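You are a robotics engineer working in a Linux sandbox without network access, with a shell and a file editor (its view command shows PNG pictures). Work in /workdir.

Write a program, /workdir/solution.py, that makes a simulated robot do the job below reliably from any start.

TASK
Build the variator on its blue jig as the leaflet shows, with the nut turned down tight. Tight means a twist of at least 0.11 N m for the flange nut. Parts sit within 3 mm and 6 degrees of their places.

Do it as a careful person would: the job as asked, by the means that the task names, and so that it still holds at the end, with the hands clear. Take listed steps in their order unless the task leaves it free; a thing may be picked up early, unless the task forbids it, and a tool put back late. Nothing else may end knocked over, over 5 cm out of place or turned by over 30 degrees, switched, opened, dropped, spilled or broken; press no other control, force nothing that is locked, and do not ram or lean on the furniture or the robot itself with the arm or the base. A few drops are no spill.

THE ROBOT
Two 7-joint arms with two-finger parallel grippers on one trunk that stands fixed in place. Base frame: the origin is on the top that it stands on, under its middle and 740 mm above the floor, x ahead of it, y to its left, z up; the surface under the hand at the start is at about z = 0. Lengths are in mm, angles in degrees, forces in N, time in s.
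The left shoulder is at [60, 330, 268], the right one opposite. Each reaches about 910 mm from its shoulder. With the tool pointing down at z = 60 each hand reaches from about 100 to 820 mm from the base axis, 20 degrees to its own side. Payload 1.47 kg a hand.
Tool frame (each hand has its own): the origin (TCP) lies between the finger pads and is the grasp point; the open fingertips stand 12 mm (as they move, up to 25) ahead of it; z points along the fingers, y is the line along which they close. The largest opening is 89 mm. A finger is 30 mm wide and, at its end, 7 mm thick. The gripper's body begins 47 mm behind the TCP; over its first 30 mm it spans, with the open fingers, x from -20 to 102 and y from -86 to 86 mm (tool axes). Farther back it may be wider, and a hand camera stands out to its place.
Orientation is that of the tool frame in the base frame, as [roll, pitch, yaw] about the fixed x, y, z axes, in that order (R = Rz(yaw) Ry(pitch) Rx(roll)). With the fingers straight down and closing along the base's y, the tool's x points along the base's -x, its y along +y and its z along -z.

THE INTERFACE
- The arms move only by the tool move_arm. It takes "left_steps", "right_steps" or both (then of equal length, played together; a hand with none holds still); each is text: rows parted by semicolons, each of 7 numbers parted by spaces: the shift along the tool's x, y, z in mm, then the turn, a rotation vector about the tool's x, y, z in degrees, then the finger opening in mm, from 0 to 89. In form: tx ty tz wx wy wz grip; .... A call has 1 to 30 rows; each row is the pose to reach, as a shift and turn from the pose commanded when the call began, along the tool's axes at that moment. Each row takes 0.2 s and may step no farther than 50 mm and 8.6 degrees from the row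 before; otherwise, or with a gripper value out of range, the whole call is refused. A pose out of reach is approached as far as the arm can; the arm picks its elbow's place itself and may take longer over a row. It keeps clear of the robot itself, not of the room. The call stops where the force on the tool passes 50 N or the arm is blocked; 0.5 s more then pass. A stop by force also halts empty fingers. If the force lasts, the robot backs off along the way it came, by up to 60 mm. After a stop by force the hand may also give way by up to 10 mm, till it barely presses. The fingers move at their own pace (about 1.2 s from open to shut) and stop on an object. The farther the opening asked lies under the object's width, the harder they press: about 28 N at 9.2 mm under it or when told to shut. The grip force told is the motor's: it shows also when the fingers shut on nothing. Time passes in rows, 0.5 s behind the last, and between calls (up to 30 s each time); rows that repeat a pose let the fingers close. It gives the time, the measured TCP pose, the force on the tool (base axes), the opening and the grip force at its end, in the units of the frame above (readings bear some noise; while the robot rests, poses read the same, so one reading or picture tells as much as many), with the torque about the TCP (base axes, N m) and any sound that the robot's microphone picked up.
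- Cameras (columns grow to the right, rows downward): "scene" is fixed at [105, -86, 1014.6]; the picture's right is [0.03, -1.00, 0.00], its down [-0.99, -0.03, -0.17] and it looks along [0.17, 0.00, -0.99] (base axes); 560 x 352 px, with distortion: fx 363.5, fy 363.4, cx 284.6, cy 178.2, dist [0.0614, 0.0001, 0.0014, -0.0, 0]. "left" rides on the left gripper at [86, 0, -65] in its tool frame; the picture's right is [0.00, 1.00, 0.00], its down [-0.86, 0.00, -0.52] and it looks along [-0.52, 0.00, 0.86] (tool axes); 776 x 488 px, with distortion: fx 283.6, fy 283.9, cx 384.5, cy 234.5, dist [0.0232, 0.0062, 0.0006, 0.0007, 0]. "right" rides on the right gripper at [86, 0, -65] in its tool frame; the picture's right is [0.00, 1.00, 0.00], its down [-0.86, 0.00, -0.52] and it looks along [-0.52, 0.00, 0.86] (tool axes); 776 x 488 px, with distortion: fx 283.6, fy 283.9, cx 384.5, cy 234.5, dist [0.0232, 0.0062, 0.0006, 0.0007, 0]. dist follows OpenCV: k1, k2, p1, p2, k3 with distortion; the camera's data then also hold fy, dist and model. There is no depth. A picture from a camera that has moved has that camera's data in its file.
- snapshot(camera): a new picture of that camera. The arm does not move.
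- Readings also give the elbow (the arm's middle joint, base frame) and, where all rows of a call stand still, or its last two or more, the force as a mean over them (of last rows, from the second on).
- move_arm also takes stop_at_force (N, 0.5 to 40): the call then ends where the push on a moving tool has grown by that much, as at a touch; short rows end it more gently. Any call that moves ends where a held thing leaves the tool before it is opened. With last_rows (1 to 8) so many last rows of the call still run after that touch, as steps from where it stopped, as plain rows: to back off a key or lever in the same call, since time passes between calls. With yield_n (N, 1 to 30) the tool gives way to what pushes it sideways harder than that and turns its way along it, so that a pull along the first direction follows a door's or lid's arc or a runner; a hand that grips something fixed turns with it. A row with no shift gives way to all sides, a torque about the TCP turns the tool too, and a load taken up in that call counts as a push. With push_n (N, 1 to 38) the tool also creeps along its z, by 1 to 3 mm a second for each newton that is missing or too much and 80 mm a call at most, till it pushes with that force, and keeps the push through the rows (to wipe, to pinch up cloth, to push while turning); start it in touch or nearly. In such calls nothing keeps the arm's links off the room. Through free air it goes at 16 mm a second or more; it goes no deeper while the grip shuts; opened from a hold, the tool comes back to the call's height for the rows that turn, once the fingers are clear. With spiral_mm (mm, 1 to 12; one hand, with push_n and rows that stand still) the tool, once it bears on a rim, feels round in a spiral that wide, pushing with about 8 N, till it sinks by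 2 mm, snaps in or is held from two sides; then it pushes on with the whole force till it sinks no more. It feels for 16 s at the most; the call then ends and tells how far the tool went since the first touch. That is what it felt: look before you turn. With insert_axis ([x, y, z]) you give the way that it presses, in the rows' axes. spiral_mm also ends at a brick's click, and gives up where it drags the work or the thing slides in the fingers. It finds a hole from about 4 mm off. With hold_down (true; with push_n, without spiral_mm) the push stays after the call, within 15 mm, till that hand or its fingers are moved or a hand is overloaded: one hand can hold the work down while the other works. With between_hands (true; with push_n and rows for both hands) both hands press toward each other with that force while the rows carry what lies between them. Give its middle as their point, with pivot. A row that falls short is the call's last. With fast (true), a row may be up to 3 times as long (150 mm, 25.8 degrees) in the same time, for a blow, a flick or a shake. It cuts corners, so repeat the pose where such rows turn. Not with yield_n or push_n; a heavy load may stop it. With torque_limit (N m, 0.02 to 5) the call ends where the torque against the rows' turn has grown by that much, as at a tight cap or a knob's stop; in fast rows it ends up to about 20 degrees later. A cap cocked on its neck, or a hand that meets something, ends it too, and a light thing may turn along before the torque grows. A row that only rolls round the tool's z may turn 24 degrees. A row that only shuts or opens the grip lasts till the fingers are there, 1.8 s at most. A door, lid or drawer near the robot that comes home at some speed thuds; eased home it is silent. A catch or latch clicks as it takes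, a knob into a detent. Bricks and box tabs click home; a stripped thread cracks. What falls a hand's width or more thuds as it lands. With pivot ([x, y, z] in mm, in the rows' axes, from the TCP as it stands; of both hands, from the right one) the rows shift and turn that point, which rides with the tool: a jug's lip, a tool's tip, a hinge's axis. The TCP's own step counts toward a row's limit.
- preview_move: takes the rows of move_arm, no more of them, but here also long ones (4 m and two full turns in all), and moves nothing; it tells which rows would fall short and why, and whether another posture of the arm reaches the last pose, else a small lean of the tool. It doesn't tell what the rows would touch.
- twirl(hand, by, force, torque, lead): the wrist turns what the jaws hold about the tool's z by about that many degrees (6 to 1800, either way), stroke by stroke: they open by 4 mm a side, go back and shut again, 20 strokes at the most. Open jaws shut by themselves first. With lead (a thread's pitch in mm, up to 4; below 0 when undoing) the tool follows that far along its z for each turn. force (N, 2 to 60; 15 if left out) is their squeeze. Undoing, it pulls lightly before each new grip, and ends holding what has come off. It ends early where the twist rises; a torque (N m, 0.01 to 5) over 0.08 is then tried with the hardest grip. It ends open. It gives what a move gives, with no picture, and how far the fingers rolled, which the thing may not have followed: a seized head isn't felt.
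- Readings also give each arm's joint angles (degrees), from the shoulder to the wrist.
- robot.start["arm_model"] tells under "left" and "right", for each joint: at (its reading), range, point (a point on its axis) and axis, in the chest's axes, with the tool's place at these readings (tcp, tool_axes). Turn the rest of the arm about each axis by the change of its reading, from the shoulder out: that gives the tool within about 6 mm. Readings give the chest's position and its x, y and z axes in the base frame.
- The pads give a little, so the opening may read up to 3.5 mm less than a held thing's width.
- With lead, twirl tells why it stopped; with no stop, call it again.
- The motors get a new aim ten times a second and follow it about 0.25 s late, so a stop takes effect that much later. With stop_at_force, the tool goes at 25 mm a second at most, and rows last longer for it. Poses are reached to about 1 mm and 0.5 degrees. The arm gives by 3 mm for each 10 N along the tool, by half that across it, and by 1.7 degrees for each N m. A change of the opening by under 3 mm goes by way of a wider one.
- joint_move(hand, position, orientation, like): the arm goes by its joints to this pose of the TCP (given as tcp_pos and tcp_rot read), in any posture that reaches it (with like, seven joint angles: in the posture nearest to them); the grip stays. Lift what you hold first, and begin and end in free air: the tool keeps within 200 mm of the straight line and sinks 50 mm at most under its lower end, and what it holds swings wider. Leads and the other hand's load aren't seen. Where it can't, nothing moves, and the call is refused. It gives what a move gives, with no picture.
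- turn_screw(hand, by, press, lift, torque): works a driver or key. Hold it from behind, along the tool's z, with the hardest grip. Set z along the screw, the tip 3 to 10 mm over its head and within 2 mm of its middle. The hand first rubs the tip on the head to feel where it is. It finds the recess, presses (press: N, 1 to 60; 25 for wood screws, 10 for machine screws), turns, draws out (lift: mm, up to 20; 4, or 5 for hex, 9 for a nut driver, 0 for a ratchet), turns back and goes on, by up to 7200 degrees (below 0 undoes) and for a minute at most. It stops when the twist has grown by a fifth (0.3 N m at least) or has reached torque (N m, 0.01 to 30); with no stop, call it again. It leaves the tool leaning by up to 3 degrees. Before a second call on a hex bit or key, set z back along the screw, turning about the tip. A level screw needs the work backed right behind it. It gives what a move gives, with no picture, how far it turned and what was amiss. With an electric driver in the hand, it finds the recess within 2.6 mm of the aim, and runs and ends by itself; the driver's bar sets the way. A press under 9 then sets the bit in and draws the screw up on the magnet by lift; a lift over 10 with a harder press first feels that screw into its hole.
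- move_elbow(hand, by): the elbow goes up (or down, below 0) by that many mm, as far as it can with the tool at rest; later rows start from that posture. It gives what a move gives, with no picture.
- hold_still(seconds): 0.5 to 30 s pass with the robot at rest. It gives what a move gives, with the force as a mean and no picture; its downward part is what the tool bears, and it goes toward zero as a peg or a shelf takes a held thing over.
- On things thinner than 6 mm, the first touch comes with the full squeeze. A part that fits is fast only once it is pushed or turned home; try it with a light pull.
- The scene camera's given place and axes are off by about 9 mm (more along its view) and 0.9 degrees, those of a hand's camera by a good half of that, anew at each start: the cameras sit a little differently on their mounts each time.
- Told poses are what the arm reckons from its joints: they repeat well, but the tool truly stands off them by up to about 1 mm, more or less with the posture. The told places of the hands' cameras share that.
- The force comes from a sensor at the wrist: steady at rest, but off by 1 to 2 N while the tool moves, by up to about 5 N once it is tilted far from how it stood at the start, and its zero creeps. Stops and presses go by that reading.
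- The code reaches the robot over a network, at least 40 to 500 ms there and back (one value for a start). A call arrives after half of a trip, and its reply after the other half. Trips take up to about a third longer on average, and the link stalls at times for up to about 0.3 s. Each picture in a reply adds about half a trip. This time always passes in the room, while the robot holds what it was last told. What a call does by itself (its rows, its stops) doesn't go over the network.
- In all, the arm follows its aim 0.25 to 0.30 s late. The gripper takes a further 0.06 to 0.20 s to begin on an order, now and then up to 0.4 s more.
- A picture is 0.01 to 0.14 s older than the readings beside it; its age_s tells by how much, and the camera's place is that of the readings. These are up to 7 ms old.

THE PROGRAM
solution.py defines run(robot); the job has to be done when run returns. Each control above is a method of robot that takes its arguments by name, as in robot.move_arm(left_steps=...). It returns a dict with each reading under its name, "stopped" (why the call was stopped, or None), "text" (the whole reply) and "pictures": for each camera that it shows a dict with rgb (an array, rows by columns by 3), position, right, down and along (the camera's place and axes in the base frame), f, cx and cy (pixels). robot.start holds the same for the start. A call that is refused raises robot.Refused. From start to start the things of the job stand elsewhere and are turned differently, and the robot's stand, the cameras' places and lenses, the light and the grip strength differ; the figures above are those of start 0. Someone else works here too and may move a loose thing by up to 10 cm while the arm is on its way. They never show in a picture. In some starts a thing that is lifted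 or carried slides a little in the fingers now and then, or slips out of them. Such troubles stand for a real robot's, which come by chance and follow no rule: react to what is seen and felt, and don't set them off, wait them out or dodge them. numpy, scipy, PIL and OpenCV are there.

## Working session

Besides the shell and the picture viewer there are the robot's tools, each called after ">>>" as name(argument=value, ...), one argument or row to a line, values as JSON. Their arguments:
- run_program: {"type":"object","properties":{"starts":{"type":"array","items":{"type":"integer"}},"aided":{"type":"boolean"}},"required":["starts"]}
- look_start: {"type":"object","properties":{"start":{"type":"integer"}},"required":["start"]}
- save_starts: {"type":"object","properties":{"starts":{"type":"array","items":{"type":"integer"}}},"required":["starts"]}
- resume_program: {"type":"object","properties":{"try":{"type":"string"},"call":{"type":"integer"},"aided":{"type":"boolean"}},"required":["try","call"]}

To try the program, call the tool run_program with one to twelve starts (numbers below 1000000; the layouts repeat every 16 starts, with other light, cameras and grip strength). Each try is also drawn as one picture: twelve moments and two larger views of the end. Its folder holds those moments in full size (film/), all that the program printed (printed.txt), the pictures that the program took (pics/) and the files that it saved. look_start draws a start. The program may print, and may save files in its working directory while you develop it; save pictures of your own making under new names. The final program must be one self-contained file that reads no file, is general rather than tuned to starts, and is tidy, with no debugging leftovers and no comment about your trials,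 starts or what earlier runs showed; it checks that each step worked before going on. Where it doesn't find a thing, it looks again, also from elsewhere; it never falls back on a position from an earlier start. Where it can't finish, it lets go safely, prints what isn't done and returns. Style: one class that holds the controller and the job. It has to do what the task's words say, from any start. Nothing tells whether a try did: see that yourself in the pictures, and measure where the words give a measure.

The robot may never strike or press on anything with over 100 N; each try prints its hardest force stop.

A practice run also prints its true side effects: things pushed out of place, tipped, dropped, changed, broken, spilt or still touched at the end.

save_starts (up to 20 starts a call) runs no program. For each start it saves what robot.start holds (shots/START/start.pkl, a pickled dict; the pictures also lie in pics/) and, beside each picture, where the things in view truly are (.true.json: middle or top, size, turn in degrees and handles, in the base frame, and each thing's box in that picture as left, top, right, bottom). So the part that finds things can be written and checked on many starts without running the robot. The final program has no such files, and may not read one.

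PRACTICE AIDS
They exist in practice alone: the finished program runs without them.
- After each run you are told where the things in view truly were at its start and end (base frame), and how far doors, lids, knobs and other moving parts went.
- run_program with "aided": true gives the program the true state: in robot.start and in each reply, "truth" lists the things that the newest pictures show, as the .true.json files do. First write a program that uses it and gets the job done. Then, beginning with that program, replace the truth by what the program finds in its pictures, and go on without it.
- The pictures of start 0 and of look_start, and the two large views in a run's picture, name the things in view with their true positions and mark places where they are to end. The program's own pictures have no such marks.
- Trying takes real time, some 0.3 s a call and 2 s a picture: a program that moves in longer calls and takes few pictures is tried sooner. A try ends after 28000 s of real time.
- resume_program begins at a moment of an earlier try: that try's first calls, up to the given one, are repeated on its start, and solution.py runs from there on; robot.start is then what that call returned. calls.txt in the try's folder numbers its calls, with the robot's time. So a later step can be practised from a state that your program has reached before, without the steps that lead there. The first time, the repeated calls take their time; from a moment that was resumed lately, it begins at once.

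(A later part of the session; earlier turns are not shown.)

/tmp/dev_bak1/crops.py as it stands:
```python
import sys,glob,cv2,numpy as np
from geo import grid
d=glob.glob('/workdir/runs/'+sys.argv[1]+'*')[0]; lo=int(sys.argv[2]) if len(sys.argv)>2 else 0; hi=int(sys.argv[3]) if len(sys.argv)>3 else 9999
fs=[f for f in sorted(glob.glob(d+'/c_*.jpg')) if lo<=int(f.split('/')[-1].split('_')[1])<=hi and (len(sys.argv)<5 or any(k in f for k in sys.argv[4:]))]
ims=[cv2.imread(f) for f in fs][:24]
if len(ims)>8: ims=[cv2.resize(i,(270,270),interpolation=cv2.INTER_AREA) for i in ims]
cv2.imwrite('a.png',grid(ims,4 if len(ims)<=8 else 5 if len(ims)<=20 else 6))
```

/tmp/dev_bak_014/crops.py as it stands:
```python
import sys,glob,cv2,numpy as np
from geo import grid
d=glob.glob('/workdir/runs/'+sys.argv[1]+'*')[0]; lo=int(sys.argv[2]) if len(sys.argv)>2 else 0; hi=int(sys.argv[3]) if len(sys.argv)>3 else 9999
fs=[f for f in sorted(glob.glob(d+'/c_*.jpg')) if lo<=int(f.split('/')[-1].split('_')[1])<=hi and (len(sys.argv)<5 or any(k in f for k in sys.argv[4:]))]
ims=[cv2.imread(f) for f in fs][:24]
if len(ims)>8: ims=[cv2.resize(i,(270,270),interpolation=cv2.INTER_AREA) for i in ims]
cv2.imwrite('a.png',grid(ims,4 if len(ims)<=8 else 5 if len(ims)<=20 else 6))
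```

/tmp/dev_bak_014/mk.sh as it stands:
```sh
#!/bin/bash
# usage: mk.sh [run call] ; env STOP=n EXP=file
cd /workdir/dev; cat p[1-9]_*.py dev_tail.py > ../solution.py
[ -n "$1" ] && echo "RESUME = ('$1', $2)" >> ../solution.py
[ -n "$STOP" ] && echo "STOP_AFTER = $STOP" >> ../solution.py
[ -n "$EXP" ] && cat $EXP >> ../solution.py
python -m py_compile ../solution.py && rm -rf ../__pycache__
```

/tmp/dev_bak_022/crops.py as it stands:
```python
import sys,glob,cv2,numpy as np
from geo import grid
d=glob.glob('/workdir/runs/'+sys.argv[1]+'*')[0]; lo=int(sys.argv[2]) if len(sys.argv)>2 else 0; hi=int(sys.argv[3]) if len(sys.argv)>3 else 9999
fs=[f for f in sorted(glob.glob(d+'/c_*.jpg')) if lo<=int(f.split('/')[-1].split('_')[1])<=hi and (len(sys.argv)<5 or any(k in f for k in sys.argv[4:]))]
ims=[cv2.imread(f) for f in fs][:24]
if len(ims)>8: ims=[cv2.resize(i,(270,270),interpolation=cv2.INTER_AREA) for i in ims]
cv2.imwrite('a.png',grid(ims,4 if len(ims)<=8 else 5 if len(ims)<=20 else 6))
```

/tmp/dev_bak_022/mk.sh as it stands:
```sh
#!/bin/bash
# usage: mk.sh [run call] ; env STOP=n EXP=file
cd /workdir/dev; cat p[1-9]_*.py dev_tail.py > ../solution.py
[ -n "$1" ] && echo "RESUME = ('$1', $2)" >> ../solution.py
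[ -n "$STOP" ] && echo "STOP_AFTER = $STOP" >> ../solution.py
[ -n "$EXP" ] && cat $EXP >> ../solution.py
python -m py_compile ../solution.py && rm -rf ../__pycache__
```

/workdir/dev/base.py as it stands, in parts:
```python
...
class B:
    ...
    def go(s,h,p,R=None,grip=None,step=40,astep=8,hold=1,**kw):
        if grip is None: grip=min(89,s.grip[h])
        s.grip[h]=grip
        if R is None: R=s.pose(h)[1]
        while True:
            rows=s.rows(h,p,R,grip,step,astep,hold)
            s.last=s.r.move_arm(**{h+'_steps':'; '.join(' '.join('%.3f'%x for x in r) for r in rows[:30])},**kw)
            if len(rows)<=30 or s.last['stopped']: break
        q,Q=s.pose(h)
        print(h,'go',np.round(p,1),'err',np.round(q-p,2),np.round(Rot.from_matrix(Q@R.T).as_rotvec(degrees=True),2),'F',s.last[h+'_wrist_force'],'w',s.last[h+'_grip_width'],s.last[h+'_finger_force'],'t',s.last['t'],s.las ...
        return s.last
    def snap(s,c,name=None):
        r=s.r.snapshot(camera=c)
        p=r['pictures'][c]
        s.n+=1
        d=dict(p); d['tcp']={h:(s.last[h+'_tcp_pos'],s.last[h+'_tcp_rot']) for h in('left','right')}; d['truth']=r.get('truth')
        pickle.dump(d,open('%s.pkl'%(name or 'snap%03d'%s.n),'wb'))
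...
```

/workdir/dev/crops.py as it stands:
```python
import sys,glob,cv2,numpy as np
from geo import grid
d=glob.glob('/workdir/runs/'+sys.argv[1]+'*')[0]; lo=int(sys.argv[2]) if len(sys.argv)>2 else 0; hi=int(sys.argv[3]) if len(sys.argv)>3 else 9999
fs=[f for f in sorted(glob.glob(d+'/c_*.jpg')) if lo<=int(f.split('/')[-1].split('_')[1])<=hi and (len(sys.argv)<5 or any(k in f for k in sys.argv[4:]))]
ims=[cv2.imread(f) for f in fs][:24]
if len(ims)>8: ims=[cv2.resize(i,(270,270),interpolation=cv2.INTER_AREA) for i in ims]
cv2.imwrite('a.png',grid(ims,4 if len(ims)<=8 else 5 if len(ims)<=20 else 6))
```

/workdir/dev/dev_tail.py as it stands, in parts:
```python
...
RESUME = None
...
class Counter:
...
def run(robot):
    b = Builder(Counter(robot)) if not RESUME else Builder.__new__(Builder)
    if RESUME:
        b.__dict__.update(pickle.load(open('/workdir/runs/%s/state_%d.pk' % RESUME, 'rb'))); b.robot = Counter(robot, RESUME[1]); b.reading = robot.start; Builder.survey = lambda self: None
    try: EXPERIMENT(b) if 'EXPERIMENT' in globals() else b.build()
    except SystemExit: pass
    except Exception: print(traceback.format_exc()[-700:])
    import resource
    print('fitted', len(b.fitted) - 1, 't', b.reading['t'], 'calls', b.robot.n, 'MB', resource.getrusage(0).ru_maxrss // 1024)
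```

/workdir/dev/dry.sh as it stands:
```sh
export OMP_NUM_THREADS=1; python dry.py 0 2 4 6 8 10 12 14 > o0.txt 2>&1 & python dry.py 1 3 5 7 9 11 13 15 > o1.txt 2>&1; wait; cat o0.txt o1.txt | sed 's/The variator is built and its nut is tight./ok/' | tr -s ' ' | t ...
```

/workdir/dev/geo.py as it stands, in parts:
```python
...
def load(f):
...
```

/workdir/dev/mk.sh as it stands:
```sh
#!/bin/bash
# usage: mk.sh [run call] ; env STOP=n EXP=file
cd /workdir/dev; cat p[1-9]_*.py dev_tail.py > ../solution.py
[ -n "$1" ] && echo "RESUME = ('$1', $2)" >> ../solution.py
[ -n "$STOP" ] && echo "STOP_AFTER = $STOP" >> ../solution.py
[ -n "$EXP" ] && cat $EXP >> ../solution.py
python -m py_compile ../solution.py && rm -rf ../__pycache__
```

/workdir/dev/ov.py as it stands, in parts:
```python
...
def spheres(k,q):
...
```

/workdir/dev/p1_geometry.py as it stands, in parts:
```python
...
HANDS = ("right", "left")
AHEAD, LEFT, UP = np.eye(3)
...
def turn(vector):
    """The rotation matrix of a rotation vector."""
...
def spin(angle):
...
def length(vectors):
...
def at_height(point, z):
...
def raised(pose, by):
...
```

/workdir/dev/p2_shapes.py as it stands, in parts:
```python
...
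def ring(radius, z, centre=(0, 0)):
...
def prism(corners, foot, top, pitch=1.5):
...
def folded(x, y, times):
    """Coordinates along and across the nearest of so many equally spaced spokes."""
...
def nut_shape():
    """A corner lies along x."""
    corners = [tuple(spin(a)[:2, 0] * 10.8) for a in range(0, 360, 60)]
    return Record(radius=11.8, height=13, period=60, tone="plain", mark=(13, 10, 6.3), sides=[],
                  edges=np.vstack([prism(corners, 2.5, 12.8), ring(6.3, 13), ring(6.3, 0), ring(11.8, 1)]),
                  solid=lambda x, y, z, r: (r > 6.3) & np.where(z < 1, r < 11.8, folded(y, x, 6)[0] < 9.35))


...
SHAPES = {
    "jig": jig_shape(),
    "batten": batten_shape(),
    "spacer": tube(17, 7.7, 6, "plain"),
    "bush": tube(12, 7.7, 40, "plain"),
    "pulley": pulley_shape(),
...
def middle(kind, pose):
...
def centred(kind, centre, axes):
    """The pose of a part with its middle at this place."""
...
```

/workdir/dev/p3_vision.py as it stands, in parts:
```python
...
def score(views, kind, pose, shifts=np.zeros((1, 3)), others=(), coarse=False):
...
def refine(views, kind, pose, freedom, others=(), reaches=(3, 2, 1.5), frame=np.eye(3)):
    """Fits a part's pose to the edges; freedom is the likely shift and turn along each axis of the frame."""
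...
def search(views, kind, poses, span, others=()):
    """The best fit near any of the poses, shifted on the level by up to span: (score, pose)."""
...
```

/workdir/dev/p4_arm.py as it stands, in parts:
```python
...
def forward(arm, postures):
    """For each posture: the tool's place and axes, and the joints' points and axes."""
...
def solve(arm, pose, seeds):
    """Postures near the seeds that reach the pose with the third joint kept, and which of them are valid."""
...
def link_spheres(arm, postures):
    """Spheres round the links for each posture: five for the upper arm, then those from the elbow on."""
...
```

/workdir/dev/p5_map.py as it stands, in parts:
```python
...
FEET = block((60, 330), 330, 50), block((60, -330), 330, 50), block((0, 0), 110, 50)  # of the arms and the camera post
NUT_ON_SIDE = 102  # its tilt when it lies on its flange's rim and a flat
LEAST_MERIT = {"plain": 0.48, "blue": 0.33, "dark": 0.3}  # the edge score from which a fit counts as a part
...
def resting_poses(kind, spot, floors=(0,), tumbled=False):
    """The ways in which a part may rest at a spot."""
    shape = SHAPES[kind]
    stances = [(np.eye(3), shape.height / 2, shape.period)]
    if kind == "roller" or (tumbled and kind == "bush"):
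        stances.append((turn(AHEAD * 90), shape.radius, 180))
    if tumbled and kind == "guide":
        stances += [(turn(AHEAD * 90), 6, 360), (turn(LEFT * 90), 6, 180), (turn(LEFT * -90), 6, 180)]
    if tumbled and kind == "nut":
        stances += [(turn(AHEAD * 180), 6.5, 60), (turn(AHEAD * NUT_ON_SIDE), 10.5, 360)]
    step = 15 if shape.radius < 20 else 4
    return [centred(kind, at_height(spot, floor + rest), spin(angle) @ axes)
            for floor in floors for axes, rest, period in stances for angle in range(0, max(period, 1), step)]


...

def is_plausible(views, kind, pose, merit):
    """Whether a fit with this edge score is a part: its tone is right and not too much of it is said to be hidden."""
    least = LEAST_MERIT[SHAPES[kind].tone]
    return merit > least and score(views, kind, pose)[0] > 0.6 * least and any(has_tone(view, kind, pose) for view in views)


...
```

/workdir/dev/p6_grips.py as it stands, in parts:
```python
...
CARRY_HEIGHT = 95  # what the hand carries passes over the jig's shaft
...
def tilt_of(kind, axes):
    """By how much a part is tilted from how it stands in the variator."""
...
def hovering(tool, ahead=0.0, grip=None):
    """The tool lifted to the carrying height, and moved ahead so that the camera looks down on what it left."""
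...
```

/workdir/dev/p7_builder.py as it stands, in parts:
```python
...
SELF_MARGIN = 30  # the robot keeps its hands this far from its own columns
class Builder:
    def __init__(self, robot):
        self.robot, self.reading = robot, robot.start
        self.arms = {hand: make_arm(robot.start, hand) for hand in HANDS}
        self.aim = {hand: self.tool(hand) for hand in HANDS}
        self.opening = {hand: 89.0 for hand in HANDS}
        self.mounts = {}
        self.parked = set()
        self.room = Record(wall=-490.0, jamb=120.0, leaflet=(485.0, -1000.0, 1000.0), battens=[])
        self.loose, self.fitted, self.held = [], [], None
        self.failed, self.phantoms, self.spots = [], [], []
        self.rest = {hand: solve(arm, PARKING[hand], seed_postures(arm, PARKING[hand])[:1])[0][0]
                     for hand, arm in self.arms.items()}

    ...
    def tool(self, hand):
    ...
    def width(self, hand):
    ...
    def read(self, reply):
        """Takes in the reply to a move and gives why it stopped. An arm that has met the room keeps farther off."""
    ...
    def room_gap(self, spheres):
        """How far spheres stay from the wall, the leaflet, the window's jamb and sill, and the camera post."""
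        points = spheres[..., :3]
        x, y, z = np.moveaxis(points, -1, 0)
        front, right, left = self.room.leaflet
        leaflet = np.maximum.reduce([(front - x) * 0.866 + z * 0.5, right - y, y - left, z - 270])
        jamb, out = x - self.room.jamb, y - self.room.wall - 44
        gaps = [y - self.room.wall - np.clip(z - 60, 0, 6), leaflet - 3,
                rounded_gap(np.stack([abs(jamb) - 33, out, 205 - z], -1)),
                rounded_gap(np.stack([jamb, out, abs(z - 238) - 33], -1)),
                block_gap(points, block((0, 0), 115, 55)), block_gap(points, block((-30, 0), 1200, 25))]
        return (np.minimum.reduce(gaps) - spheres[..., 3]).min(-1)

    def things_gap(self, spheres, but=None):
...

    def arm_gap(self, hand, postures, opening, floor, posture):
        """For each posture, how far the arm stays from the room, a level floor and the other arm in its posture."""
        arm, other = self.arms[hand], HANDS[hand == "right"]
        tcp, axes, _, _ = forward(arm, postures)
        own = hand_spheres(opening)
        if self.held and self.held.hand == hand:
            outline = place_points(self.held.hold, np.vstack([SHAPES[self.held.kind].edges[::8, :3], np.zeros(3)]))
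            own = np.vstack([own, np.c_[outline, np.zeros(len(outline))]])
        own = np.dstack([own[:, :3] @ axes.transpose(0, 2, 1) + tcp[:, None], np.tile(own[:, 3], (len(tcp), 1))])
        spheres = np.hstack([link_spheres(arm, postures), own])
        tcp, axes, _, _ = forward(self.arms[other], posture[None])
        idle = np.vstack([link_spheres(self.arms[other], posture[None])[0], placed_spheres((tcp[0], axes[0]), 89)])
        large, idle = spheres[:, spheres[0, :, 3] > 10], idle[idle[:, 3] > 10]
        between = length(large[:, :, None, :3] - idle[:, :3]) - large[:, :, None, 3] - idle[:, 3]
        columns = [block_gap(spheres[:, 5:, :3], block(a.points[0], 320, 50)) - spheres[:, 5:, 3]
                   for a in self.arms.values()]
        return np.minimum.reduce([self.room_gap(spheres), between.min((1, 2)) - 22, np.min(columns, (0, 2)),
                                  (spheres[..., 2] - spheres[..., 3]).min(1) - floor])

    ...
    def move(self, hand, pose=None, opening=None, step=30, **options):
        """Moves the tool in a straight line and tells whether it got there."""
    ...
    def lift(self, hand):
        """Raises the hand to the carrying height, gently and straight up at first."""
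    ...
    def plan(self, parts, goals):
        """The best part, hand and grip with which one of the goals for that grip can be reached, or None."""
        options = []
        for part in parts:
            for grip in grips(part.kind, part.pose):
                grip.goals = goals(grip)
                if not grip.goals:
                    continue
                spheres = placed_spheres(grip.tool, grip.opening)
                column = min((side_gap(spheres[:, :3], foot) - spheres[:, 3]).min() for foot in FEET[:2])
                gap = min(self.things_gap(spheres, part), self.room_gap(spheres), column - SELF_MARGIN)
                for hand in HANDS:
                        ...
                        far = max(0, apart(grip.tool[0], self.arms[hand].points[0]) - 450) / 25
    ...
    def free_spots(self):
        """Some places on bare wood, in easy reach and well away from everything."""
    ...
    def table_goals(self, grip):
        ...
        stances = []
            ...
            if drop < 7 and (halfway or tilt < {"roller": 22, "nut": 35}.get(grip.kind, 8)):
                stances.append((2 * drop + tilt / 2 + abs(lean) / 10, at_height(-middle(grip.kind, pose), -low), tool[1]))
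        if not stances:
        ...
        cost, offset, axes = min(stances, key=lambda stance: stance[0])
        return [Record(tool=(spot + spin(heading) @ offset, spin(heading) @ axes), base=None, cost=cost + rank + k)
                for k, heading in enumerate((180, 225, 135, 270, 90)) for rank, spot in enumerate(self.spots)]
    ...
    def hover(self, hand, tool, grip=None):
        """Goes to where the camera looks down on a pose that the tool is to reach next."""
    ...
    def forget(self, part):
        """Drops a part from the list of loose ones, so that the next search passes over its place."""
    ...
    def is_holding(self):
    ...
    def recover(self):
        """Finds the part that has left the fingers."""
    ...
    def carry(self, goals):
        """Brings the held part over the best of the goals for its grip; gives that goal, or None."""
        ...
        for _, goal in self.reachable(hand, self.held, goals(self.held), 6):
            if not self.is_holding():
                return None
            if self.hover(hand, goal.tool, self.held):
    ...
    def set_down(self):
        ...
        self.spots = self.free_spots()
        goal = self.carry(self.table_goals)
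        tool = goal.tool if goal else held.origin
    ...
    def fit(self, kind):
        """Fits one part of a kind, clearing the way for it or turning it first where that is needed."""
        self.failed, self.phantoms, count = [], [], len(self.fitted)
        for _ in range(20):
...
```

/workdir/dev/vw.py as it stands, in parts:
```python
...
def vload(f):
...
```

```bash
cd /workdir/dev; cat > ed.py <<'E'
def sub(f,a,b):
    s=open(f).read(); assert s.count(a)==1,(f,a,s.count(a)); open(f,'w').write(s.replace(a,b))
def between(f,a,b,new):
    s=open(f).read(); i=s.index(a); j=s.index(b,i); open(f,'w').write(s[:i]+new+s[j:])
f='p7_builder.py'
E
python - <<'E'
from ed import *
sub(f,'''        self.failed, self.phantoms, self.spots = [], [], []
''','''        self.failed, self.phantoms, self.spots = [], [], []
        self.leeway = 0  # by how much the margins are narrowed for a part that is otherwise out of reach
''')
sub(f,"return (np.minimum.reduce(gaps) - spheres[..., 3]).min(-1)","return (np.minimum.reduce(gaps) - spheres[..., 3]).min(-1) + self.leeway")
sub(f,"column - SELF_MARGIN)","column - SELF_MARGIN + self.leeway)")
sub(f,"self.failed, self.phantoms, count = [], [], len(self.fitted)","self.failed, self.phantoms, self.leeway, count = [], [], 0, len(self.fitted)")
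sub(f,'''                    for part in parts:
                        self.forget(part)
''','''                    for part in parts if self.leeway else ():
                        self.forget(part)
                    self.leeway = 3
''')
E
python dry.py 1 | tr -s ' ' | tr '\n' ';'; grep -n "checkpoint" ../runs/022_start18/log.txt | tail -2;  grep -n "checkpoint" ../runs/022_start6/log.txt | tail -2; ls ../runs/022_start18/state*
```

```text
1 The variator is built and its nut is tight.; calls; 328; 24s; PLAN roller table_goals left 8 [288 -94 47] 63 -25; PLAN spacer table_goals right 23 [ 192 -294 29] -165 20; PLAN roller table_goals right 36 [ 469 -431 27] 150 0; PLAN guide table_goals right 11 [ 163 -171 33] -112 10; OUT OF REACH nut; PLAN nut table_goals right 101 [ 138 -406 26] -43 -70;523:455 720s checkpoint 13
548:476 750s checkpoint 14
252:230 353s checkpoint 7
283:256 391s checkpoint 8
../runs/022_start18/state_117.pk
../runs/022_start18/state_137.pk
../runs/022_start18/state_159.pk
../runs/022_start18/state_182.pk
../runs/022_start18/state_205.pk
../runs/022_start18/state_229.pk
../runs/022_start18/state_263.pk
../runs/022_start18/state_285.pk
../runs/022_start18/state_325.pk
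../runs/022_start18/state_40.pk
../runs/022_start18/state_402.pk
../runs/022_start18/state_424.pk
../runs/022_start18/state_455.pk
../runs/022_start18/state_476.pk
../runs/022_start18/state_97.pk
```

```bash
cd /workdir/dev; python - <<'E'
from ed import *
sub('dev_tail.py',"""open('/workdir/runs/%s/state_%d.pk' % RESUME, 'rb'))); b.robot = Counter(robot, RESUME[1]); b.reading = robot.start; Builder.survey = lambda self: None
""","""open('/workdir/runs/%s/state_%d.pk' % RESUME[:2], 'rb'))); b.robot = Counter(robot, RESUME[-1]); b.reading = robot.start; Builder.survey = lambda self: None
        b.leeway = 0
        if len(RESUME) > 2: b.aim = {h: b.tool(h) for h in HANDS}; b.opening = {h: b.width(h) for h in HANDS}; b.parked = set()
""")
E
sed -n '488,494p' ../runs/022_start18/calls.txt | cut -c1-100;  ./mk.sh 022_start18 476,492
```

```text
488 769.6 s move_arm
489 771.2 s joint_move
490 772.5 s move_arm
491 773.4 s move_arm
492 774.9 s joint_move
493 775.1 s snapshot
494 778.1 s joint_move
```

>>> resume_program(
  try="022_start18",
  call=492,
  aided=true,
)

```text
start 18: the program ran to its end; ended at 1324 s after 290 calls; force stops 0; side effects: none; picture: runs/023_start18/film.png
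truly, at the start (base frame, mm): spacer ring middle [163.0, 148.0, 3.0], turned 108.0 degrees; pulley bush middle [411.0, -86.0, 20.0], turned -126.0 degrees; pulley half middle [278.0, 126.0, 17.0], turned -92.0 degrees; ramp plate middle [320.0, 258.0, 11.0], turned -140.0 degrees; roller weight middle [339.0, 4.0, 17.0], turned -27.0 degrees; roller weight middle [470.0, -220.0, 9.0], turned -55.0 degrees; roller weight middle [333.0, -198.0, 9.0], turned -4.0 degrees; roller weight middle [322.0, -372.0, 9.0], turned 65.0 degrees; roller weight middle [261.0, -161.0, 9.0], turned -10.0 degrees; roller weight middle [488.0, -305.0, 9.0], turned 36.0 degrees; slide guide middle [482.0, -94.0, 9.0], turned 138.0 degrees; slide guide middle [369.0, -227.0, 9.0], turned 22.0 degrees; slide guide middle [380.0, 39.0, 9.0], turned -163.0 degrees; thick washer middle [415.0, -202.0, 2.0], turned -92.0 degrees; variator leaflet middle [626.0, -58.0, 133.0], turned -90.0 degrees; grooved batten middle [340.0, -280.0, 7.0], turned -90.0 degrees
truly, at the end (base frame, mm): pulley half middle [301.0, -45.0, 39.0], turned -107.0 degrees; ramp plate middle [300.0, -45.0, 54.0], turned 133.0 degrees; slide guide middle [309.0, -81.0, 49.0], turned -77.0 degrees; slide guide middle [328.0, -20.0, 49.0], turned 43.0 degrees; slide guide middle [266.0, -34.0, 49.0], turned 168.0 degrees; thick washer middle [300.0, -45.0, 67.0], turned -78.0 degrees; flange nut middle [449.0, 8.0, 11.0], turned -160.0 degrees; short spark plug middle [420.0, 395.0, 45.0], turned -90.0 degrees; sleeve nut middle [350.0, 428.0, 18.0], turned -39.0 degrees; sleeve nut middle [310.0, 428.0, 18.0], turned -56.0 degrees; plug cap middle [320.0, 355.0, 18.0], turned -90.0 degrees; sleeve nut middle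 [270.0, 428.0, 18.0], turned -73.0 degrees; reed valve middle [420.0, 475.0, 31.0], turned -90.0 degrees; head washer middle [350.0, 474.0, 15.0], turned -90.0 degrees; head washer middle [310.0, 474.0, 15.0], turned -90.0 degrees; inlet stub middle [250.0, 355.0, 15.0], turned -90.0 degrees
497 781s SEEK nut 1
501 786s SEEK nut 2
525 835s SEEK nut 9 [131.41 139.68 6.50] [0.00 0.00 1.00] 0.51 [129.59 140.02 6.50] [0.00 -0.00 -1.00] 0.74
545 876s SEEK nut 0
550 883s SEEK nut 2 [453.42 3.25 10.50] [0.68 -0.70 -0.21] 0.54
573 926s REFUSED right [-2 -26 0 117 -0 89 -2] [400.00 -340.00 380.00]
577 934s SEEK nut 1 [422.23 204.52 6.50] [0.00 0.00 1.00] 0.49 [422.17 204.35 6.50] [0.00 -0.00 -1.00] 0.90
596 969s SEEK nut 0
601 976s SEEK nut 2 [454.23 5.37 10.50] [0.67 -0.71 -0.21] 0.54
628 1026s SEEK nut 1 [391.24 178.29 6.50] [0.00 -0.00 -1.00] 0.74
647 1062s SEEK nut 0
652 1069s SEEK nut 2 [448.23 5.96 10.50] [-0.71 0.67 -0.21] 0.48
679 1123s SEEK nut 1 [382.50 181.16 6.50] [0.00 -0.00 -1.00] 0.74
698 1158s SEEK nut 0
703 1165s SEEK nut 2
728 1216s SEEK nut 8
754 1267s SEEK nut 8
779 1317s SEEK nut 8
Stopped: no nut is found. Not done: nut.
fitted 14 t 1324.0 calls 781 MB 268
```

```bash
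cd /workdir/dev; sed -n '/^525 /,/^577 /p' ../runs/023_start18/log.txt | grep -v " jm " | cut -c1-150; python crops.py 023_start18 525 610
```

```text
525 835s SEEK nut 9 [131.41 139.68 6.50] [0.00 0.00 1.00] 0.51 [129.59 140.02 6.50] [0.00 -0.00 -1.00] 0.74
525 835s PLAN nut table_goals left 72.85 [132.33 127.78 31.12] 102.57 10.00
526 842s mv left [235.24 131.50 214.96] [-0.14 -0.00 -0.16] [-0.30 -0.90 0.10] 32.40 
529 846s sight nut [130.40 139.96 6.50] 31.39 0.90
530 850s mv left [133.94 127.93 122.72] [-0.54 0.07 -0.52] [-0.20 -0.70 0.10] 32.40 
531 853s mv left [133.94 127.93 68.72] [-0.34 -0.13 -0.32] [-0.30 -0.80 0.20] 32.40 
532 853s sight nut [130.46 139.88 7.16] 34.02 0.65
533 854s mv left [134.55 128.02 69.38] [0.45 -0.02 0.12] [-0.30 -0.60 0.20] 32.40 
534 856s mv left [134.55 128.02 31.78] [-0.25 0.38 -0.18] [-0.10 -0.70 0.20] 32.40 
535 858s mv left [134.55 128.02 31.78] [-0.25 0.28 -0.08] [-0.30 -0.70 0.40] 23.50 
536 859s mv left [134.55 128.02 51.78] [-0.25 0.08 0.02] [-0.20 -0.70 0.00] 23.50 
537 860s mv left [134.55 128.02 126.04] [-0.75 0.08 0.16] [-0.40 -0.90 0.20] 23.50 
540 866s mv left [438.91 20.09 122.49] [0.29 -0.29 -0.39] [4.50 0.50 -1.30] 23.50 
541 870s mv left [438.91 20.09 39.49] [-0.01 0.01 -0.19] [4.50 0.50 -1.10] 23.50 
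542 872s mv left [438.91 20.09 28.90] [-0.11 0.51 -0.00] [4.30 0.40 -1.30] 23.50 stopped in row 1 (left hand): the arm was blocked (forearm on somethi
543 873s mv left [438.91 20.09 28.90] [-0.21 0.51 -0.00] [4.40 0.50 -1.20] 31.90 
544 874s mv left [438.91 20.09 48.90] [-0.51 0.51 -0.50] [4.20 0.40 -1.30] 31.90 
545 876s mv left [438.91 20.09 117.82] [-0.71 0.51 -1.02] [4.60 0.70 -1.10] 31.90 
545 876s SEEK nut 0
550 883s SEEK nut 2 [453.42 3.25 10.50] [0.68 -0.70 -0.21] 0.54
550 883s PLAN nut table_goals right 40.01 [458.54 -1.98 29.00] 134.37 -0.00
551 890s mv right [400.00 -340.00 380.00] [0.20 -0.20 -0.10] [-0.30 -0.20 0.70] 31.90 
554 896s sight nut [453.91 5.02 10.50] 45.84 0.53
555 899s mv right [459.16 -0.08 120.50] [-0.26 -0.62 -0.40] [-0.40 -0.10 0.80] 31.90 
556 902s mv right [459.16 -0.08 76.68] [-0.46 -0.22 -0.18] [-0.10 0.00 0.20] 32.40 
557 902s sight nut [454.72 4.23 10.59] 45.46 0.58
558 903s mv right [459.93 -0.90 76.77] [0.17 -0.20 -0.27] [-0.40 -0.50 0.40] 32.40 
559 906s mv right [459.93 -0.90 29.09] [-0.33 0.00 -0.49] [0.00 -0.20 0.50] 31.90 
560 907s mv right [459.93 -0.90 29.09] [-0.43 0.20 -0.39] [-0.20 -0.40 1.20] 23.50 
561 908s mv right [459.93 -0.90 49.09] [-0.03 -0.10 0.21] [-0.50 -0.40 0.30] 23.50 
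562 910s mv right [459.93 -0.90 123.57] [-0.13 -0.30 0.03] [-0.20 -0.80 0.20] 23.50 
567 917s mv right [394.13 174.13 118.56] [0.07 0.57 0.24] [-0.40 -0.30 0.30] 23.50 
568 920s mv right [394.13 174.13 83.50] [-0.13 2.57 -0.00] [-0.70 -0.20 0.60] 23.50 stopped in row 2 (right hand): the arm was blocked (forearm on som
569 921s mv right [394.13 174.13 83.50] [-0.43 4.37 3.00] [-0.40 -0.30 0.60] 23.50 stopped in row 1 (right hand): the arm was blocked (forearm on some
570 922s mv right [393.70 178.50 86.50] [0.20 0.10 -0.80] [-0.30 -0.20 0.50] 31.70 
571 923s mv right [393.70 178.50 106.50] [-0.20 -0.80 -2.50] [-0.80 -0.50 0.90] 31.70 
572 924s mv right [393.70 178.50 117.38] [-0.10 -1.10 -2.28] [-0.30 -0.40 0.50] 31.70 
572 924s PLAN nut seat_goals left 6.85 [404.21 189.14 28.99] 134.92 -0.00
573 926s mv left [330.00 400.00 330.00] [-0.40 -0.20 0.40] [0.10 -0.40 0.60] 28.10 
573 926s REFUSED right [-2 -26 0 117 -0 89 -2] [400.00 -340.00 380.00]
576 932s sight nut [407.10 184.64 6.50] 137.54 0.05
577 934s mv left [361.85 231.63 120.50] [0.05 0.27 -0.20] [0.20 -0.20 0.30] 28.10 
```

View /workdir/dev/a.png

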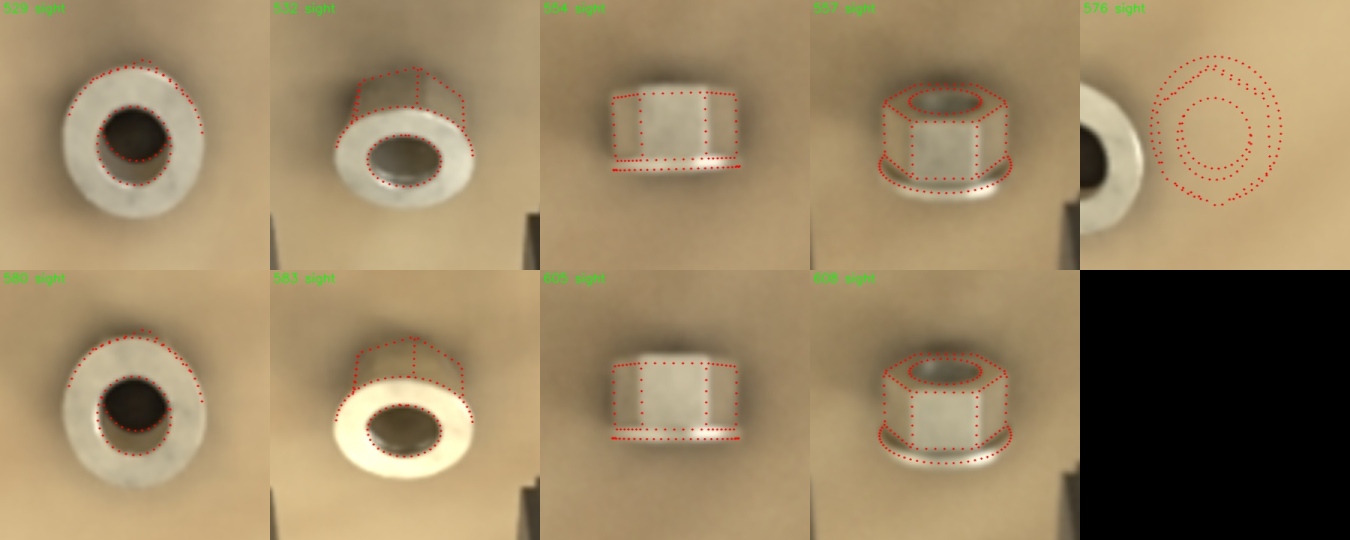

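```bash
cd /workdir/dev; cat > t30.py <<'E'
from vw import *
import re
st=pickle.load(open('/workdir/runs/022_start18/state_476.pk','rb')); b=Builder.__new__(Builder); b.__dict__.update(st)
for l in open('/workdir/runs/023_start18/log.txt'):
    if l.split()[0] in ('539','566','565','538') and ' jm ' in l:
        h=l.split()[3]; q=np.array(re.findall(r'\[([^\]]*)\]',l)[1].split(),float); tcp,ax,_,_=forward(b.arms[h],q[None])
        P={'left':[438.91,20.09,28.9],'right':[394.13,174.13,83.5]}[h]
        q2,ok=solve(b.arms[h],(np.array(P),ax[0]),q[None]); S=link_spheres(b.arms[h],q2)[0][10:]
        print(l[:60],q2.round()); print(np.c_[S.round(),S[:,2]-S[:,3],[b.things_gap(s[None]) for s in S]].round())
for ns,c,a in (((554,557),[454.7,4.2,10.5],45),((605,608),[454.2,5.4,10.5],44)):
    V=[vload('/workdir/runs/023_start18/v_%04d.pk'%n) for n in ns]
    pose=centred('nut',np.array(c),spin(a)@turn(AHEAD*102))
    for k in range(2): pose=refine(V,'nut',pose,[1,1,1,6,6,3],frame=spin(a))
    print(middle('nut',pose),tilt_of('nut',pose[1]),pose[1][2],score(V,'nut',pose))
E
python t30.py
```

```text
538 863s jm left [51 -14 -1 151 -9 -1 -1] [50 -14 -0 151 -8  [[ 30.  30.   0. 150. -20. -44.  -9.]]
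[[290. 191. 154.  48. 106. 162.]
 [347. 237. 154.  48. 106. 208.]
 [345. 236. 214.  44. 170. 239.]
 [305. 204. 274.  50. 224. 243.]
 [354. 122. 166.  48. 118. 118.]
 [336. 144. 196.  48. 148. 150.]
 [320. 163. 222.  46. 176. 182.]]
539 865s jm left [33 33 0 155 -11 -78 -2] [32 33 1 155 -11 - [[ 34.  56.   1. 143.  -9. -89.  -4.]]
[[248. 193.  41.  48.  -7. 133.]
 [297. 246.  36.  48. -12. 184.]
 [313. 235.  93.  44.  49. 189.]
 [295. 187. 153.  50. 103. 156.]
 [311. 146.  93.  48.  45.  98.]
 [283. 173. 107.  48.  59. 129.]
 [259. 197. 119.  46.  73. 159.]]
565 915s jm right [58 32 -3 130 15 -44 12] [57 33 -2 130 16  [[ 69.  40.  -2. 129.  28. -50.  10.]]
[[199.  13. 138.  48.  90.  56.]
 [246. -42. 133.  48.  85.  21.]
 [239. -51. 192.  44. 148.  82.]
 [201. -22. 255.  50. 205. 149.]
 [270.  63. 177.  48. 129.  83.]
 [243.  38. 197.  48. 149.  96.]
 [221.  18. 214.  46. 168. 114.]]
566 916s jm right [65 40 0 131 22 -62 -3] [65 40 1 131 22 -6 [[ 64.  47.   1. 128.  20. -66.  -2.]]
[[207.  -4.  96.  48.  48.  17.]
 [258. -56.  93.  48.  45. -20.]
 [255. -59. 153.  44. 109.  40.]
 [218. -28. 215.  50. 165. 105.]
 [268.  46. 148.  48. 100.  51.]
 [241.  18. 162.  48. 114.  59.]
 [217.  -5. 174.  46. 128.  74.]]
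[454.54   4.35  11.37] 105.02037074902081 [ 0.04  0.96 -0.26] [0.61]
[455.86   5.75  12.04] 100.64534804809566 [ 0.04  0.98 -0.18] [0.47]
```

```bash
cd /workdir/dev; cat > t31.py <<'E'
from vw import *
import re
sets=[]
for ns,c,a in (((554,557),[454.7,4.2,11],45),((605,608),[454.2,5.4,11],44)):
    sets.append(([vload('/workdir/runs/023_start18/v_%04d.pk'%n) for n in ns],centred('nut',np.array(c),spin(a)@turn(AHEAD*104))))
sets.append(([vload('/workdir/runs/023_start18/v_%04d.pk'%n) for n in (529,532)],centred('nut',np.array([130.4,139.9,6.5]),spin(33)@turn(AHEAD*180))))
for r in ('022_start12','022_start14','022_start15','022_start29'):
    ls=[l for l in open(f'/workdir/runs/{r}/log.txt') if ' sight nut' in l][-2:]
    c=np.array(re.findall(r'\[([^\]]*)\]',ls[1])[0].split(),float); c[2]=6.5
    sets.append(([vload(f'/workdir/runs/{r}/v_%04d.pk'%int(l.split()[0])) for l in ls],centred('nut',c,spin(float(ls[1].split()[-2])))))
corners = [tuple(spin(a)[:2, 0] * 10.8) for a in range(0, 360, 60)]
for R,zs,foot,top,fl in ((11.8,(1,),2.5,12.8,1),(11.8,(0,1),2.5,12.8,1),(11.8,(0,2),2.5,12.8,2),(12,(0.2,2),2.2,13,2),(11.8,(0.3,1.7),2.2,13,1.7),(11.8,(0.3,),2.2,13,1.5),(12,(0.3,2.3),2.5,13,2.3)):
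    S=SHAPES['nut']; S.edges=np.vstack([prism(corners, foot, top), ring(6.3, 13), ring(6.3, 0)]+[ring(R,z) for z in zs])
    S.solid=lambda x, y, z, r: (r > 6.3) & np.where(z < fl, r < R-0.3, folded(y, x, 6)[0] < 9.35)
    out=[]
    for V,p in sets:
        p=search(V,'nut',[p],2)[1]; out+=[score([v],'nut',p)[0] for v in V]
    print(R,zs,foot,top,np.round(out,2))
E
python t31.py
```

```text
11.8 (1,) 2.5 12.8 [0.62 0.6  0.58 0.48 0.85 0.67 0.82 0.79 0.75 0.74 0.81 0.76 0.72 0.82]
11.8 (0, 1) 2.5 12.8 [0.68 0.57 0.62 0.46 0.87 0.74 0.81 0.78 0.72 0.75 0.76 0.74 0.73 0.84]
11.8 (0, 2) 2.5 12.8 [0.77 0.63 0.65 0.57 0.89 0.68 0.81 0.76 0.71 0.74 0.75 0.71 0.71 0.77]
12 (0.2, 2) 2.2 13 [0.78 0.61 0.72 0.49 0.92 0.67 0.81 0.77 0.74 0.74 0.78 0.76 0.73 0.82]
11.8 (0.3, 1.7) 2.2 13 [0.76 0.6  0.69 0.47 0.88 0.68 0.81 0.77 0.72 0.74 0.76 0.73 0.72 0.81]
11.8 (0.3,) 2.2 13 [0.8  0.57 0.76 0.49 0.86 0.66 0.83 0.77 0.76 0.76 0.81 0.76 0.71 0.83]
12 (0.3, 2.3) 2.5 13 [0.77 0.62 0.65 0.57 0.92 0.64 0.82 0.76 0.74 0.74 0.78 0.74 0.73 0.8 ]
```

```bash
cd /workdir/dev; python - <<'E'
from ed import *
sub('p2_shapes.py','''prism(corners, 2.5, 12.8), ring(6.3, 13), ring(6.3, 0), ring(11.8, 1)]),
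                  solid=lambda x, y, z, r: (r > 6.3) & np.where(z < 1, r < 11.8, folded''','''prism(corners, 2.3, 13), ring(6.3, 13), ring(6.3, 0), ring(11.9, 0.2), ring(11.9, 2)]),
                  solid=lambda x, y, z, r: (r > 6.3) & np.where(z < 2, r < 11.6, folded''')
sub('p5_map.py',"NUT_ON_SIDE = 102","NUT_ON_SIDE = 104")
sub('p5_map.py',"NUT_ON_SIDE), 10.5, 360)","NUT_ON_SIDE), 11, 360)")
sub(f,"is_plausible(views, kind, pose, merit)","is_plausible(views[-1:], kind, pose, merit + 0.1 * (len(views) > 1))")
sub(f,'''    def arm_gap(self, hand, postures, opening, floor, posture):
        """For each posture, how far the arm stays from the room, a level floor and the other arm in its posture."""''','''    def arm_gap(self, hand, postures, opening, floor, posture):
        """For each posture, how far the arm stays from the room, the table's things, a floor and the other arm."""''')
sub(f,'''        spheres = np.hstack([link_spheres(arm, postures), own])
''','''        links = link_spheres(arm, postures)
        spheres = np.hstack([links, own])
        low = (links[..., 2] - links[..., 3] - np.where(links[..., 1] > self.room.left, CARRY_HEIGHT, 5)).min(1)
        if (links[..., 2] - links[..., 3]).min() < CARRY_HEIGHT and self.fitted:
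            low = np.minimum(low, self.things_gap(links) - 5)
''')
sub(f,'''between.min((1, 2)) - 22, np.min(columns, (0, 2)),
''','''between.min((1, 2)) - 22, np.min(columns, (0, 2)), low,
''')
sub(f,"jamb=120.0, leaflet","jamb=120.0, left=220.0, leaflet")
sub(f,'''2 * drop + tilt / 2 + abs(lean) / 10, at_height(-middle(grip.kind, pose), -low), tool[1]))''','''2 * drop + tilt / 2 + abs(lean) / 10 + (lean / 25) ** 2,
                                at_height(-middle(grip.kind, pose), -low), tool[1]))''')
between(f,'''        goal = self.carry(self.table_goals)''','''        if not self.is_holding():
            return self.recover()''','''        while True:
            goal = self.carry(self.table_goals)
            tool = goal.tool if goal else held.origin
            if not goal and self.is_holding() and not self.hover(held.hand, tool, held):
                tool = at_height(self.aim[held.hand][0], tool[0][2]), self.aim[held.hand][1]
            way = (hovering(tool, 0, held), 6), (raised(tool, 12), 6), (raised(tool, -2), 3)
            all(self.is_holding() and self.move(held.hand, pose, stop_at_force=force) for pose, force in way)
            if not goal or not self.is_holding() or length(self.tool(held.hand)[0] - tool[0]) < 6:
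                break
            self.spots = [spot for spot in self.spots if spot is not goal.spot]
            self.lift(held.hand)
''')
sub(f,"spin(heading) @ axes), base=None, cost=cost + rank + k)","spin(heading) @ axes), base=None, spot=spot, cost=cost + rank + k)")
E
./mk.sh 022_start18 476,492; bash dry.sh | grep -v "^[0-9]* ok" | cut -c1-600; cat o0.txt o1.txt | grep -c "is built"
```

```text
Still running in the background as job /tmp/bash_jobs.1000/9057b7b29286 (pid 22180).
```

>>> resume_program(
  try="022_start18",
  call=492,
  aided=true,
)

```text
start 18: the program ran to its end; ended at 1121 s after 106 calls; force stops 0; side effects: none; picture: runs/024_start18/film.png
truly, at the start (base frame, mm): spacer ring middle [163.0, 148.0, 3.0], turned 108.0 degrees; pulley bush middle [411.0, -86.0, 20.0], turned -126.0 degrees; pulley half middle [278.0, 126.0, 17.0], turned -92.0 degrees; ramp plate middle [320.0, 258.0, 11.0], turned -140.0 degrees; roller weight middle [339.0, 4.0, 17.0], turned -27.0 degrees; roller weight middle [470.0, -220.0, 9.0], turned -55.0 degrees; roller weight middle [333.0, -198.0, 9.0], turned -4.0 degrees; roller weight middle [322.0, -372.0, 9.0], turned 65.0 degrees; roller weight middle [261.0, -161.0, 9.0], turned -10.0 degrees; roller weight middle [488.0, -305.0, 9.0], turned 36.0 degrees; slide guide middle [482.0, -94.0, 9.0], turned 138.0 degrees; slide guide middle [369.0, -227.0, 9.0], turned 22.0 degrees; slide guide middle [380.0, 39.0, 9.0], turned -163.0 degrees; thick washer middle [415.0, -202.0, 2.0], turned -92.0 degrees; variator leaflet middle [626.0, -58.0, 133.0], turned -90.0 degrees; grooved batten middle [340.0, -280.0, 7.0], turned -90.0 degrees
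truly, at the end (base frame, mm): pulley half middle [300.0, -45.0, 38.0], turned -90.0 degrees; ramp plate middle [300.0, -46.0, 54.0], turned 150.0 degrees; slide guide middle [318.0, -77.0, 49.0], turned -59.0 degrees; slide guide middle [319.0, -13.0, 49.0], turned 59.0 degrees; slide guide middle [262.0, -45.0, 49.0], turned -180.0 degrees; thick washer middle [300.0, -45.0, 67.0], turned -62.0 degrees; flange nut middle [300.0, -45.0, 75.0], turned -103.0 degrees; short spark plug middle [420.0, 395.0, 45.0], turned -90.0 degrees; sleeve nut middle [350.0, 428.0, 18.0], turned -39.0 degrees; sleeve nut middle [310.0, 428.0, 18.0], turned -56.0 degrees; plug cap middle [320.0, 355.0, 18.0], turned -90.0 degrees; sleeve nut middle [270.0, 428.0, 18.0], turned -73.0 degrees; reed valve middle [420.0, 475.0, 31.0], turned -90.0 degrees; head washer middle [310.0, 474.0, 15.0], turned -90.0 degrees; inlet stub middle [250.0, 355.0, 15.0], turned -90.0 degrees; head washer middle [270.0, 474.0, 15.0], turned -90.0 degrees
497 781s SEEK nut 1
501 786s SEEK nut 2
525 836s SEEK nut 9 [132.33 139.72 6.50] [0.00 0.00 1.00] 0.52 [129.79 140.29 6.50] [0.00 -0.00 -1.00] 0.83
545 872s SEEK nut 0
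549 878s SEEK nut 2 [456.31 9.75 11.00] [0.66 -0.71 -0.24] 0.55
The variator is built and its nut is tight.
fitted 15 t 1121.2 calls 598 MB 268
```

```bash
cd /workdir/dev; cat /tmp/bash_jobs.1000/9057b7b29286/rc; cat o0.txt o1.txt | sed 's/The variator is built and its nut is tight./ok/' | tr -s ' ' | tr '\n' ';' | sed -E 's/;([0-9]+ (ok|Stop))/\n\1/g' | cut -c1-330; grep PLAN ../runs/024_start18/log.txt; cat p1_geometry.py | sed -n 60,100p
```

```text
0 ok; calls; 239; 15s; no way left [ 128 -166 120] 0
2 ok; calls; 256; 16s; PLAN roller table_goals left 5 [336 6 47] 147 -25; no way right [105 164 120] 0; no way right [134 156 120] 0
4 ok; calls; 253; 17s; PLAN roller table_goals left 22 [260 -23 42] 9 15
6 ok; calls; 283; 22s; PLAN roller table_goals left 10 [ 232 -150 47] 41 -25; no way left [ 75 -2 120] 0; PLAN pulley table_goals left 41 [ 87 187 45] -144 -30; no way right [ 48 -2 120] 0; PLAN nut table_goals right 24 [ 148 -253 33] -151 30
8 ok; calls; 246; 16s; PLAN roller seat_goals right 45 [ 43 -150 39] 91 -25; PLAN roller seat_goals left 54 [ 55 -103 37] 58 0
10 ok; calls 235 15s
12 ok; calls; 264; 20s; PLAN roller table_goals left 28 [319 -19 35] 53 0; PLAN guide table_goals right 20 [ 189 -336 32] -154 30
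14 ok; calls; 269; 22s; PLAN roller table_goals right 24 [324 -27 35] -135 0; PLAN pulley table_goals left 30 [123 170 44] -115 -15; PLAN roller seat_goals right 53 [ 203 -300 37] -50 -40
1 ok; calls; 331; 29s; PLAN roller table_goals left 8 [288 -94 47] 63 -25; PLAN spacer table_goals right 24 [ 192 -294 29] -165 20; PLAN roller table_goals right 46 [ 474 -429 27] 165 0; PLAN guide table_goals right 11 [ 163 -171 33] -112 10; OUT OF REACH nut; PLAN nut table_goals right 117 [ 138 -406 26] -43 -70
3 ok; calls; 249; 17s; PLAN roller table_goals left 10 [334 -39 47] -179 -10
5 ok; calls; 253; 17s; PLAN roller seat_goals left 50 [ 239 -213 39] -7 -10; no way left [ 298 -220 123] 0; PLAN guide table_goals right 10 [ 214 -136 37] -17 0
7 Stopped: the nut does not get to its place. Not done: nut.; calls; 523; 916s; PLAN roller table_goals left 8 [279 -33 47] 101 -10; no way left [ 81 -193 124] 0; PLAN roller seat_goals left 41 [ 205 -303 34] 166 15; no way left [ 168 -294 124] 0; no way left [ 176 -296 124] 0; PLAN washer table_goals right 30 [ 414 -328 30] -15
9 ok; calls; 269; 17s; PLAN roller table_goals left 12 [ 205 -148 45] 59 -25; PLAN guide table_goals right 30 [ 170 -352 32] 168 30
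11 ok; calls; 233; 14s; PLAN roller seat_goals left 43 [ 140 -204 34] 54 -55
13 ok; calls; 273; 26s; PLAN bush table_goals left 11 [127 156 49] 105 10; PLAN guide table_goals right 36 [ 71 -159 32] -96 30; no way right [ 434 -282 120] 0; no way right [ 459 -298 120] 0;
492 775s PLAN nut seat_goals left 4.26 [174.90 -145.62 28.99] 122.51 -0.00
525 836s PLAN nut table_goals left 89.24 [122.72 137.68 32.50] 20.32 20.00
549 878s PLAN nut table_goals right 55.81 [461.34 4.38 29.68] 133.12 -0.00
570 920s PLAN nut seat_goals right 4.51 [454.51 4.16 28.99] -135.11 -0.00
def downward(heading, lean=0.0):
    """Tool axes with the fingers down and the camera looking toward the heading.

    A lean over 0 swings the fingertips toward the heading and lowers the camera.
    """
    return spin(heading) @ turn(-LEFT * lean) @ np.diag([-1.0, 1.0, -1.0])


def compose(a, b):
    return a[0] + a[1] @ b[0], a[1] @ b[1]


def invert(pose):
    return -pose[1].T @ pose[0], pose[1].T


def raised(pose, by):
    return pose[0] + UP * by, pose[1]


def place_points(pose, points):
    return points @ pose[1].T + pose[0]


def block(centre, top, radius=0.0, half=(0, 0), axes=np.eye(3)):
    return Record(centre=at_height(centre, 0), top=top, radius=radius, half=np.array(half, float), axes=axes)


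def rounded_gap(excess):
    """The distance from a box, given how far a point lies beyond it along each axis; below 0 inside it."""
    return length(np.maximum(excess, 0)) + np.minimum(excess.max(-1), 0)


def side_gap(points, body):
    return rounded_gap(abs(((points - body.centre) @ body.axes)[..., :2]) - body.half) - body.radius


def block_gap(points, body):
    return rounded_gap(np.stack([side_gap(points, body), points[..., 2] - body.top], -1))

cat: /tmp/bash_jobs.1000/9057b7b29286/rc: No such file or directory
```

```bash
cd /workdir/dev; kill -- -$(cat /tmp/bash_jobs.1000/9057b7b29286/pid); sed -n '/^7 /,/^9 /p' o1.txt | tr -s ' ' | uniq -c | head -40; cat > t32.py <<'E'
from vw import *
Builder.note=lambda s,*a,**k:None
r,jig,L=pickle.load(open('census%s.pk'%sys.argv[1],'rb'))
b=Builder(Record(start=pickle.load(open(f'/workdir/shots/{sys.argv[1]}/start.pkl','rb')))); b.room,b.fitted,b.loose=r,[jig],[p for p in L if p.kind==sys.argv[2]]
b.spots=b.free_spots(); print(b.spots)
import cProfile,pstats
pr=cProfile.Profile(); pr.enable(); t=time.time(); p=b.plan(b.loose,b.table_goals); pr.disable(); print(time.time()-t,p and (p.cost,p.hand,p.grip.tool))
pstats.Stats(pr).sort_stats('cumtime').print_stats(12)
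E
timeout 500 python t32.py 7 nut | cut -c1-150 | grep -v "^$"
```

```text
      1 7 Stopped: the nut does not get to its place. Not done: nut.
      1  calls
      1  523
      1  916s
      1  PLAN roller table_goals left 8 [279 -33 47] 101 -10
      1  no way left [ 81 -193 124] 0
      1  PLAN roller seat_goals left 41 [ 205 -303 34] 166 15
      1  no way left [ 168 -294 124] 0
      1  no way left [ 176 -296 124] 0
      1  PLAN washer table_goals right 30 [ 414 -328 30] -150 30
      1  PLAN nut table_goals left 46 [ 11 -170 32] 71 -15
      1  no way left [ 30 -113 124] 0
      1  no way left [338 174 127] 5
      1  no way left [368 174 127] 5
      1  no way left [398 174 127] 5
      1  no way left [268 115 127] 5
      1  no way left [298 114 127] 6
      1  no way left [328 114 127] 6
      1  no way left [ 358 -146 127] 7
      1  no way left [ 388 -146 127] 7
      1  no way left [ 418 -146 127] 7
      1  no way left [288 68 127] 6
      1  no way left [309 89 127] 6
      1  no way left [330 110 127] 6
      1  no way left [358 128 127] 6
      1  no way left [379 149 127] 6
      1  no way left [400 170 127] 6
      1  no way left [ 378 -192 127] 7
      1  no way left [ 399 -171 127] 7
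      1  no way left [ 420 -150 127] 7
      1  no way left [ 30 -113 127] 0
      1  PLAN nut table_goals left 34 [ 11 -170 30] 71 -15
      1  no way left [ 30 -113 124] 0
      1  no way left [338 174 127] 5
      1  no way left [368 174 127] 5
      1  no way left [398 174 127] 5
      1  no way left [268 115 127] 5
      1  no way left [298 114 127] 6
      1  no way left [328 114 127] 6
      1  no way left [ 358 -146 127] 7
[array([334.5, 114.5,   0. ], dtype=float32), array([404.5, 174.5,   0. ], dtype=float32), array([ 424.5, -145.5,    0. ], dtype=float32)]
10.294304847717285 (np.float64(49.09576580664004), 'right', (array([  11.35, -173.25,   33.08]), array([[ 0.48,  0.83, -0.28],
       [ 0.72, -0.55, -0.42],
       [-0.5 ,  0.  , -0.87]])))
         6528596 function calls in 10.291 seconds
   Ordered by: cumulative time
   List reduced from 184 to 12 due to restriction <12>
   ncalls  tottime  percall  cumtime  percall filename:lineno(function)
        1    0.013    0.013   10.291   10.291 /workdir/dev/p7_builder.py:279(plan)
      635    0.046    0.000    9.238    0.015 /workdir/dev/p7_builder.py:97(postures)
     1226    0.829    0.001    7.462    0.006 /workdir/dev/p4_arm.py:24(solve)
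    14486    0.617    0.000    2.601    0.000 /workdir/dev/p1_geometry.py:27(turn_vector)
    16850    1.504    0.000    2.423    0.000 /workdir/dev/p4_arm.py:11(forward)
      591    0.123    0.000    1.565    0.003 /workdir/dev/p7_builder.py:74(arm_gap)
       13    0.001    0.000    1.103    0.085 /workdir/dev/p7_builder.py:310(reachable)
     1182    0.146    0.000    0.617    0.001 /workdir/dev/p4_arm.py:59(link_spheres)
   170530    0.595    0.000    0.595    0.000 {method 'reduce' of 'numpy.ufunc' objects}
```

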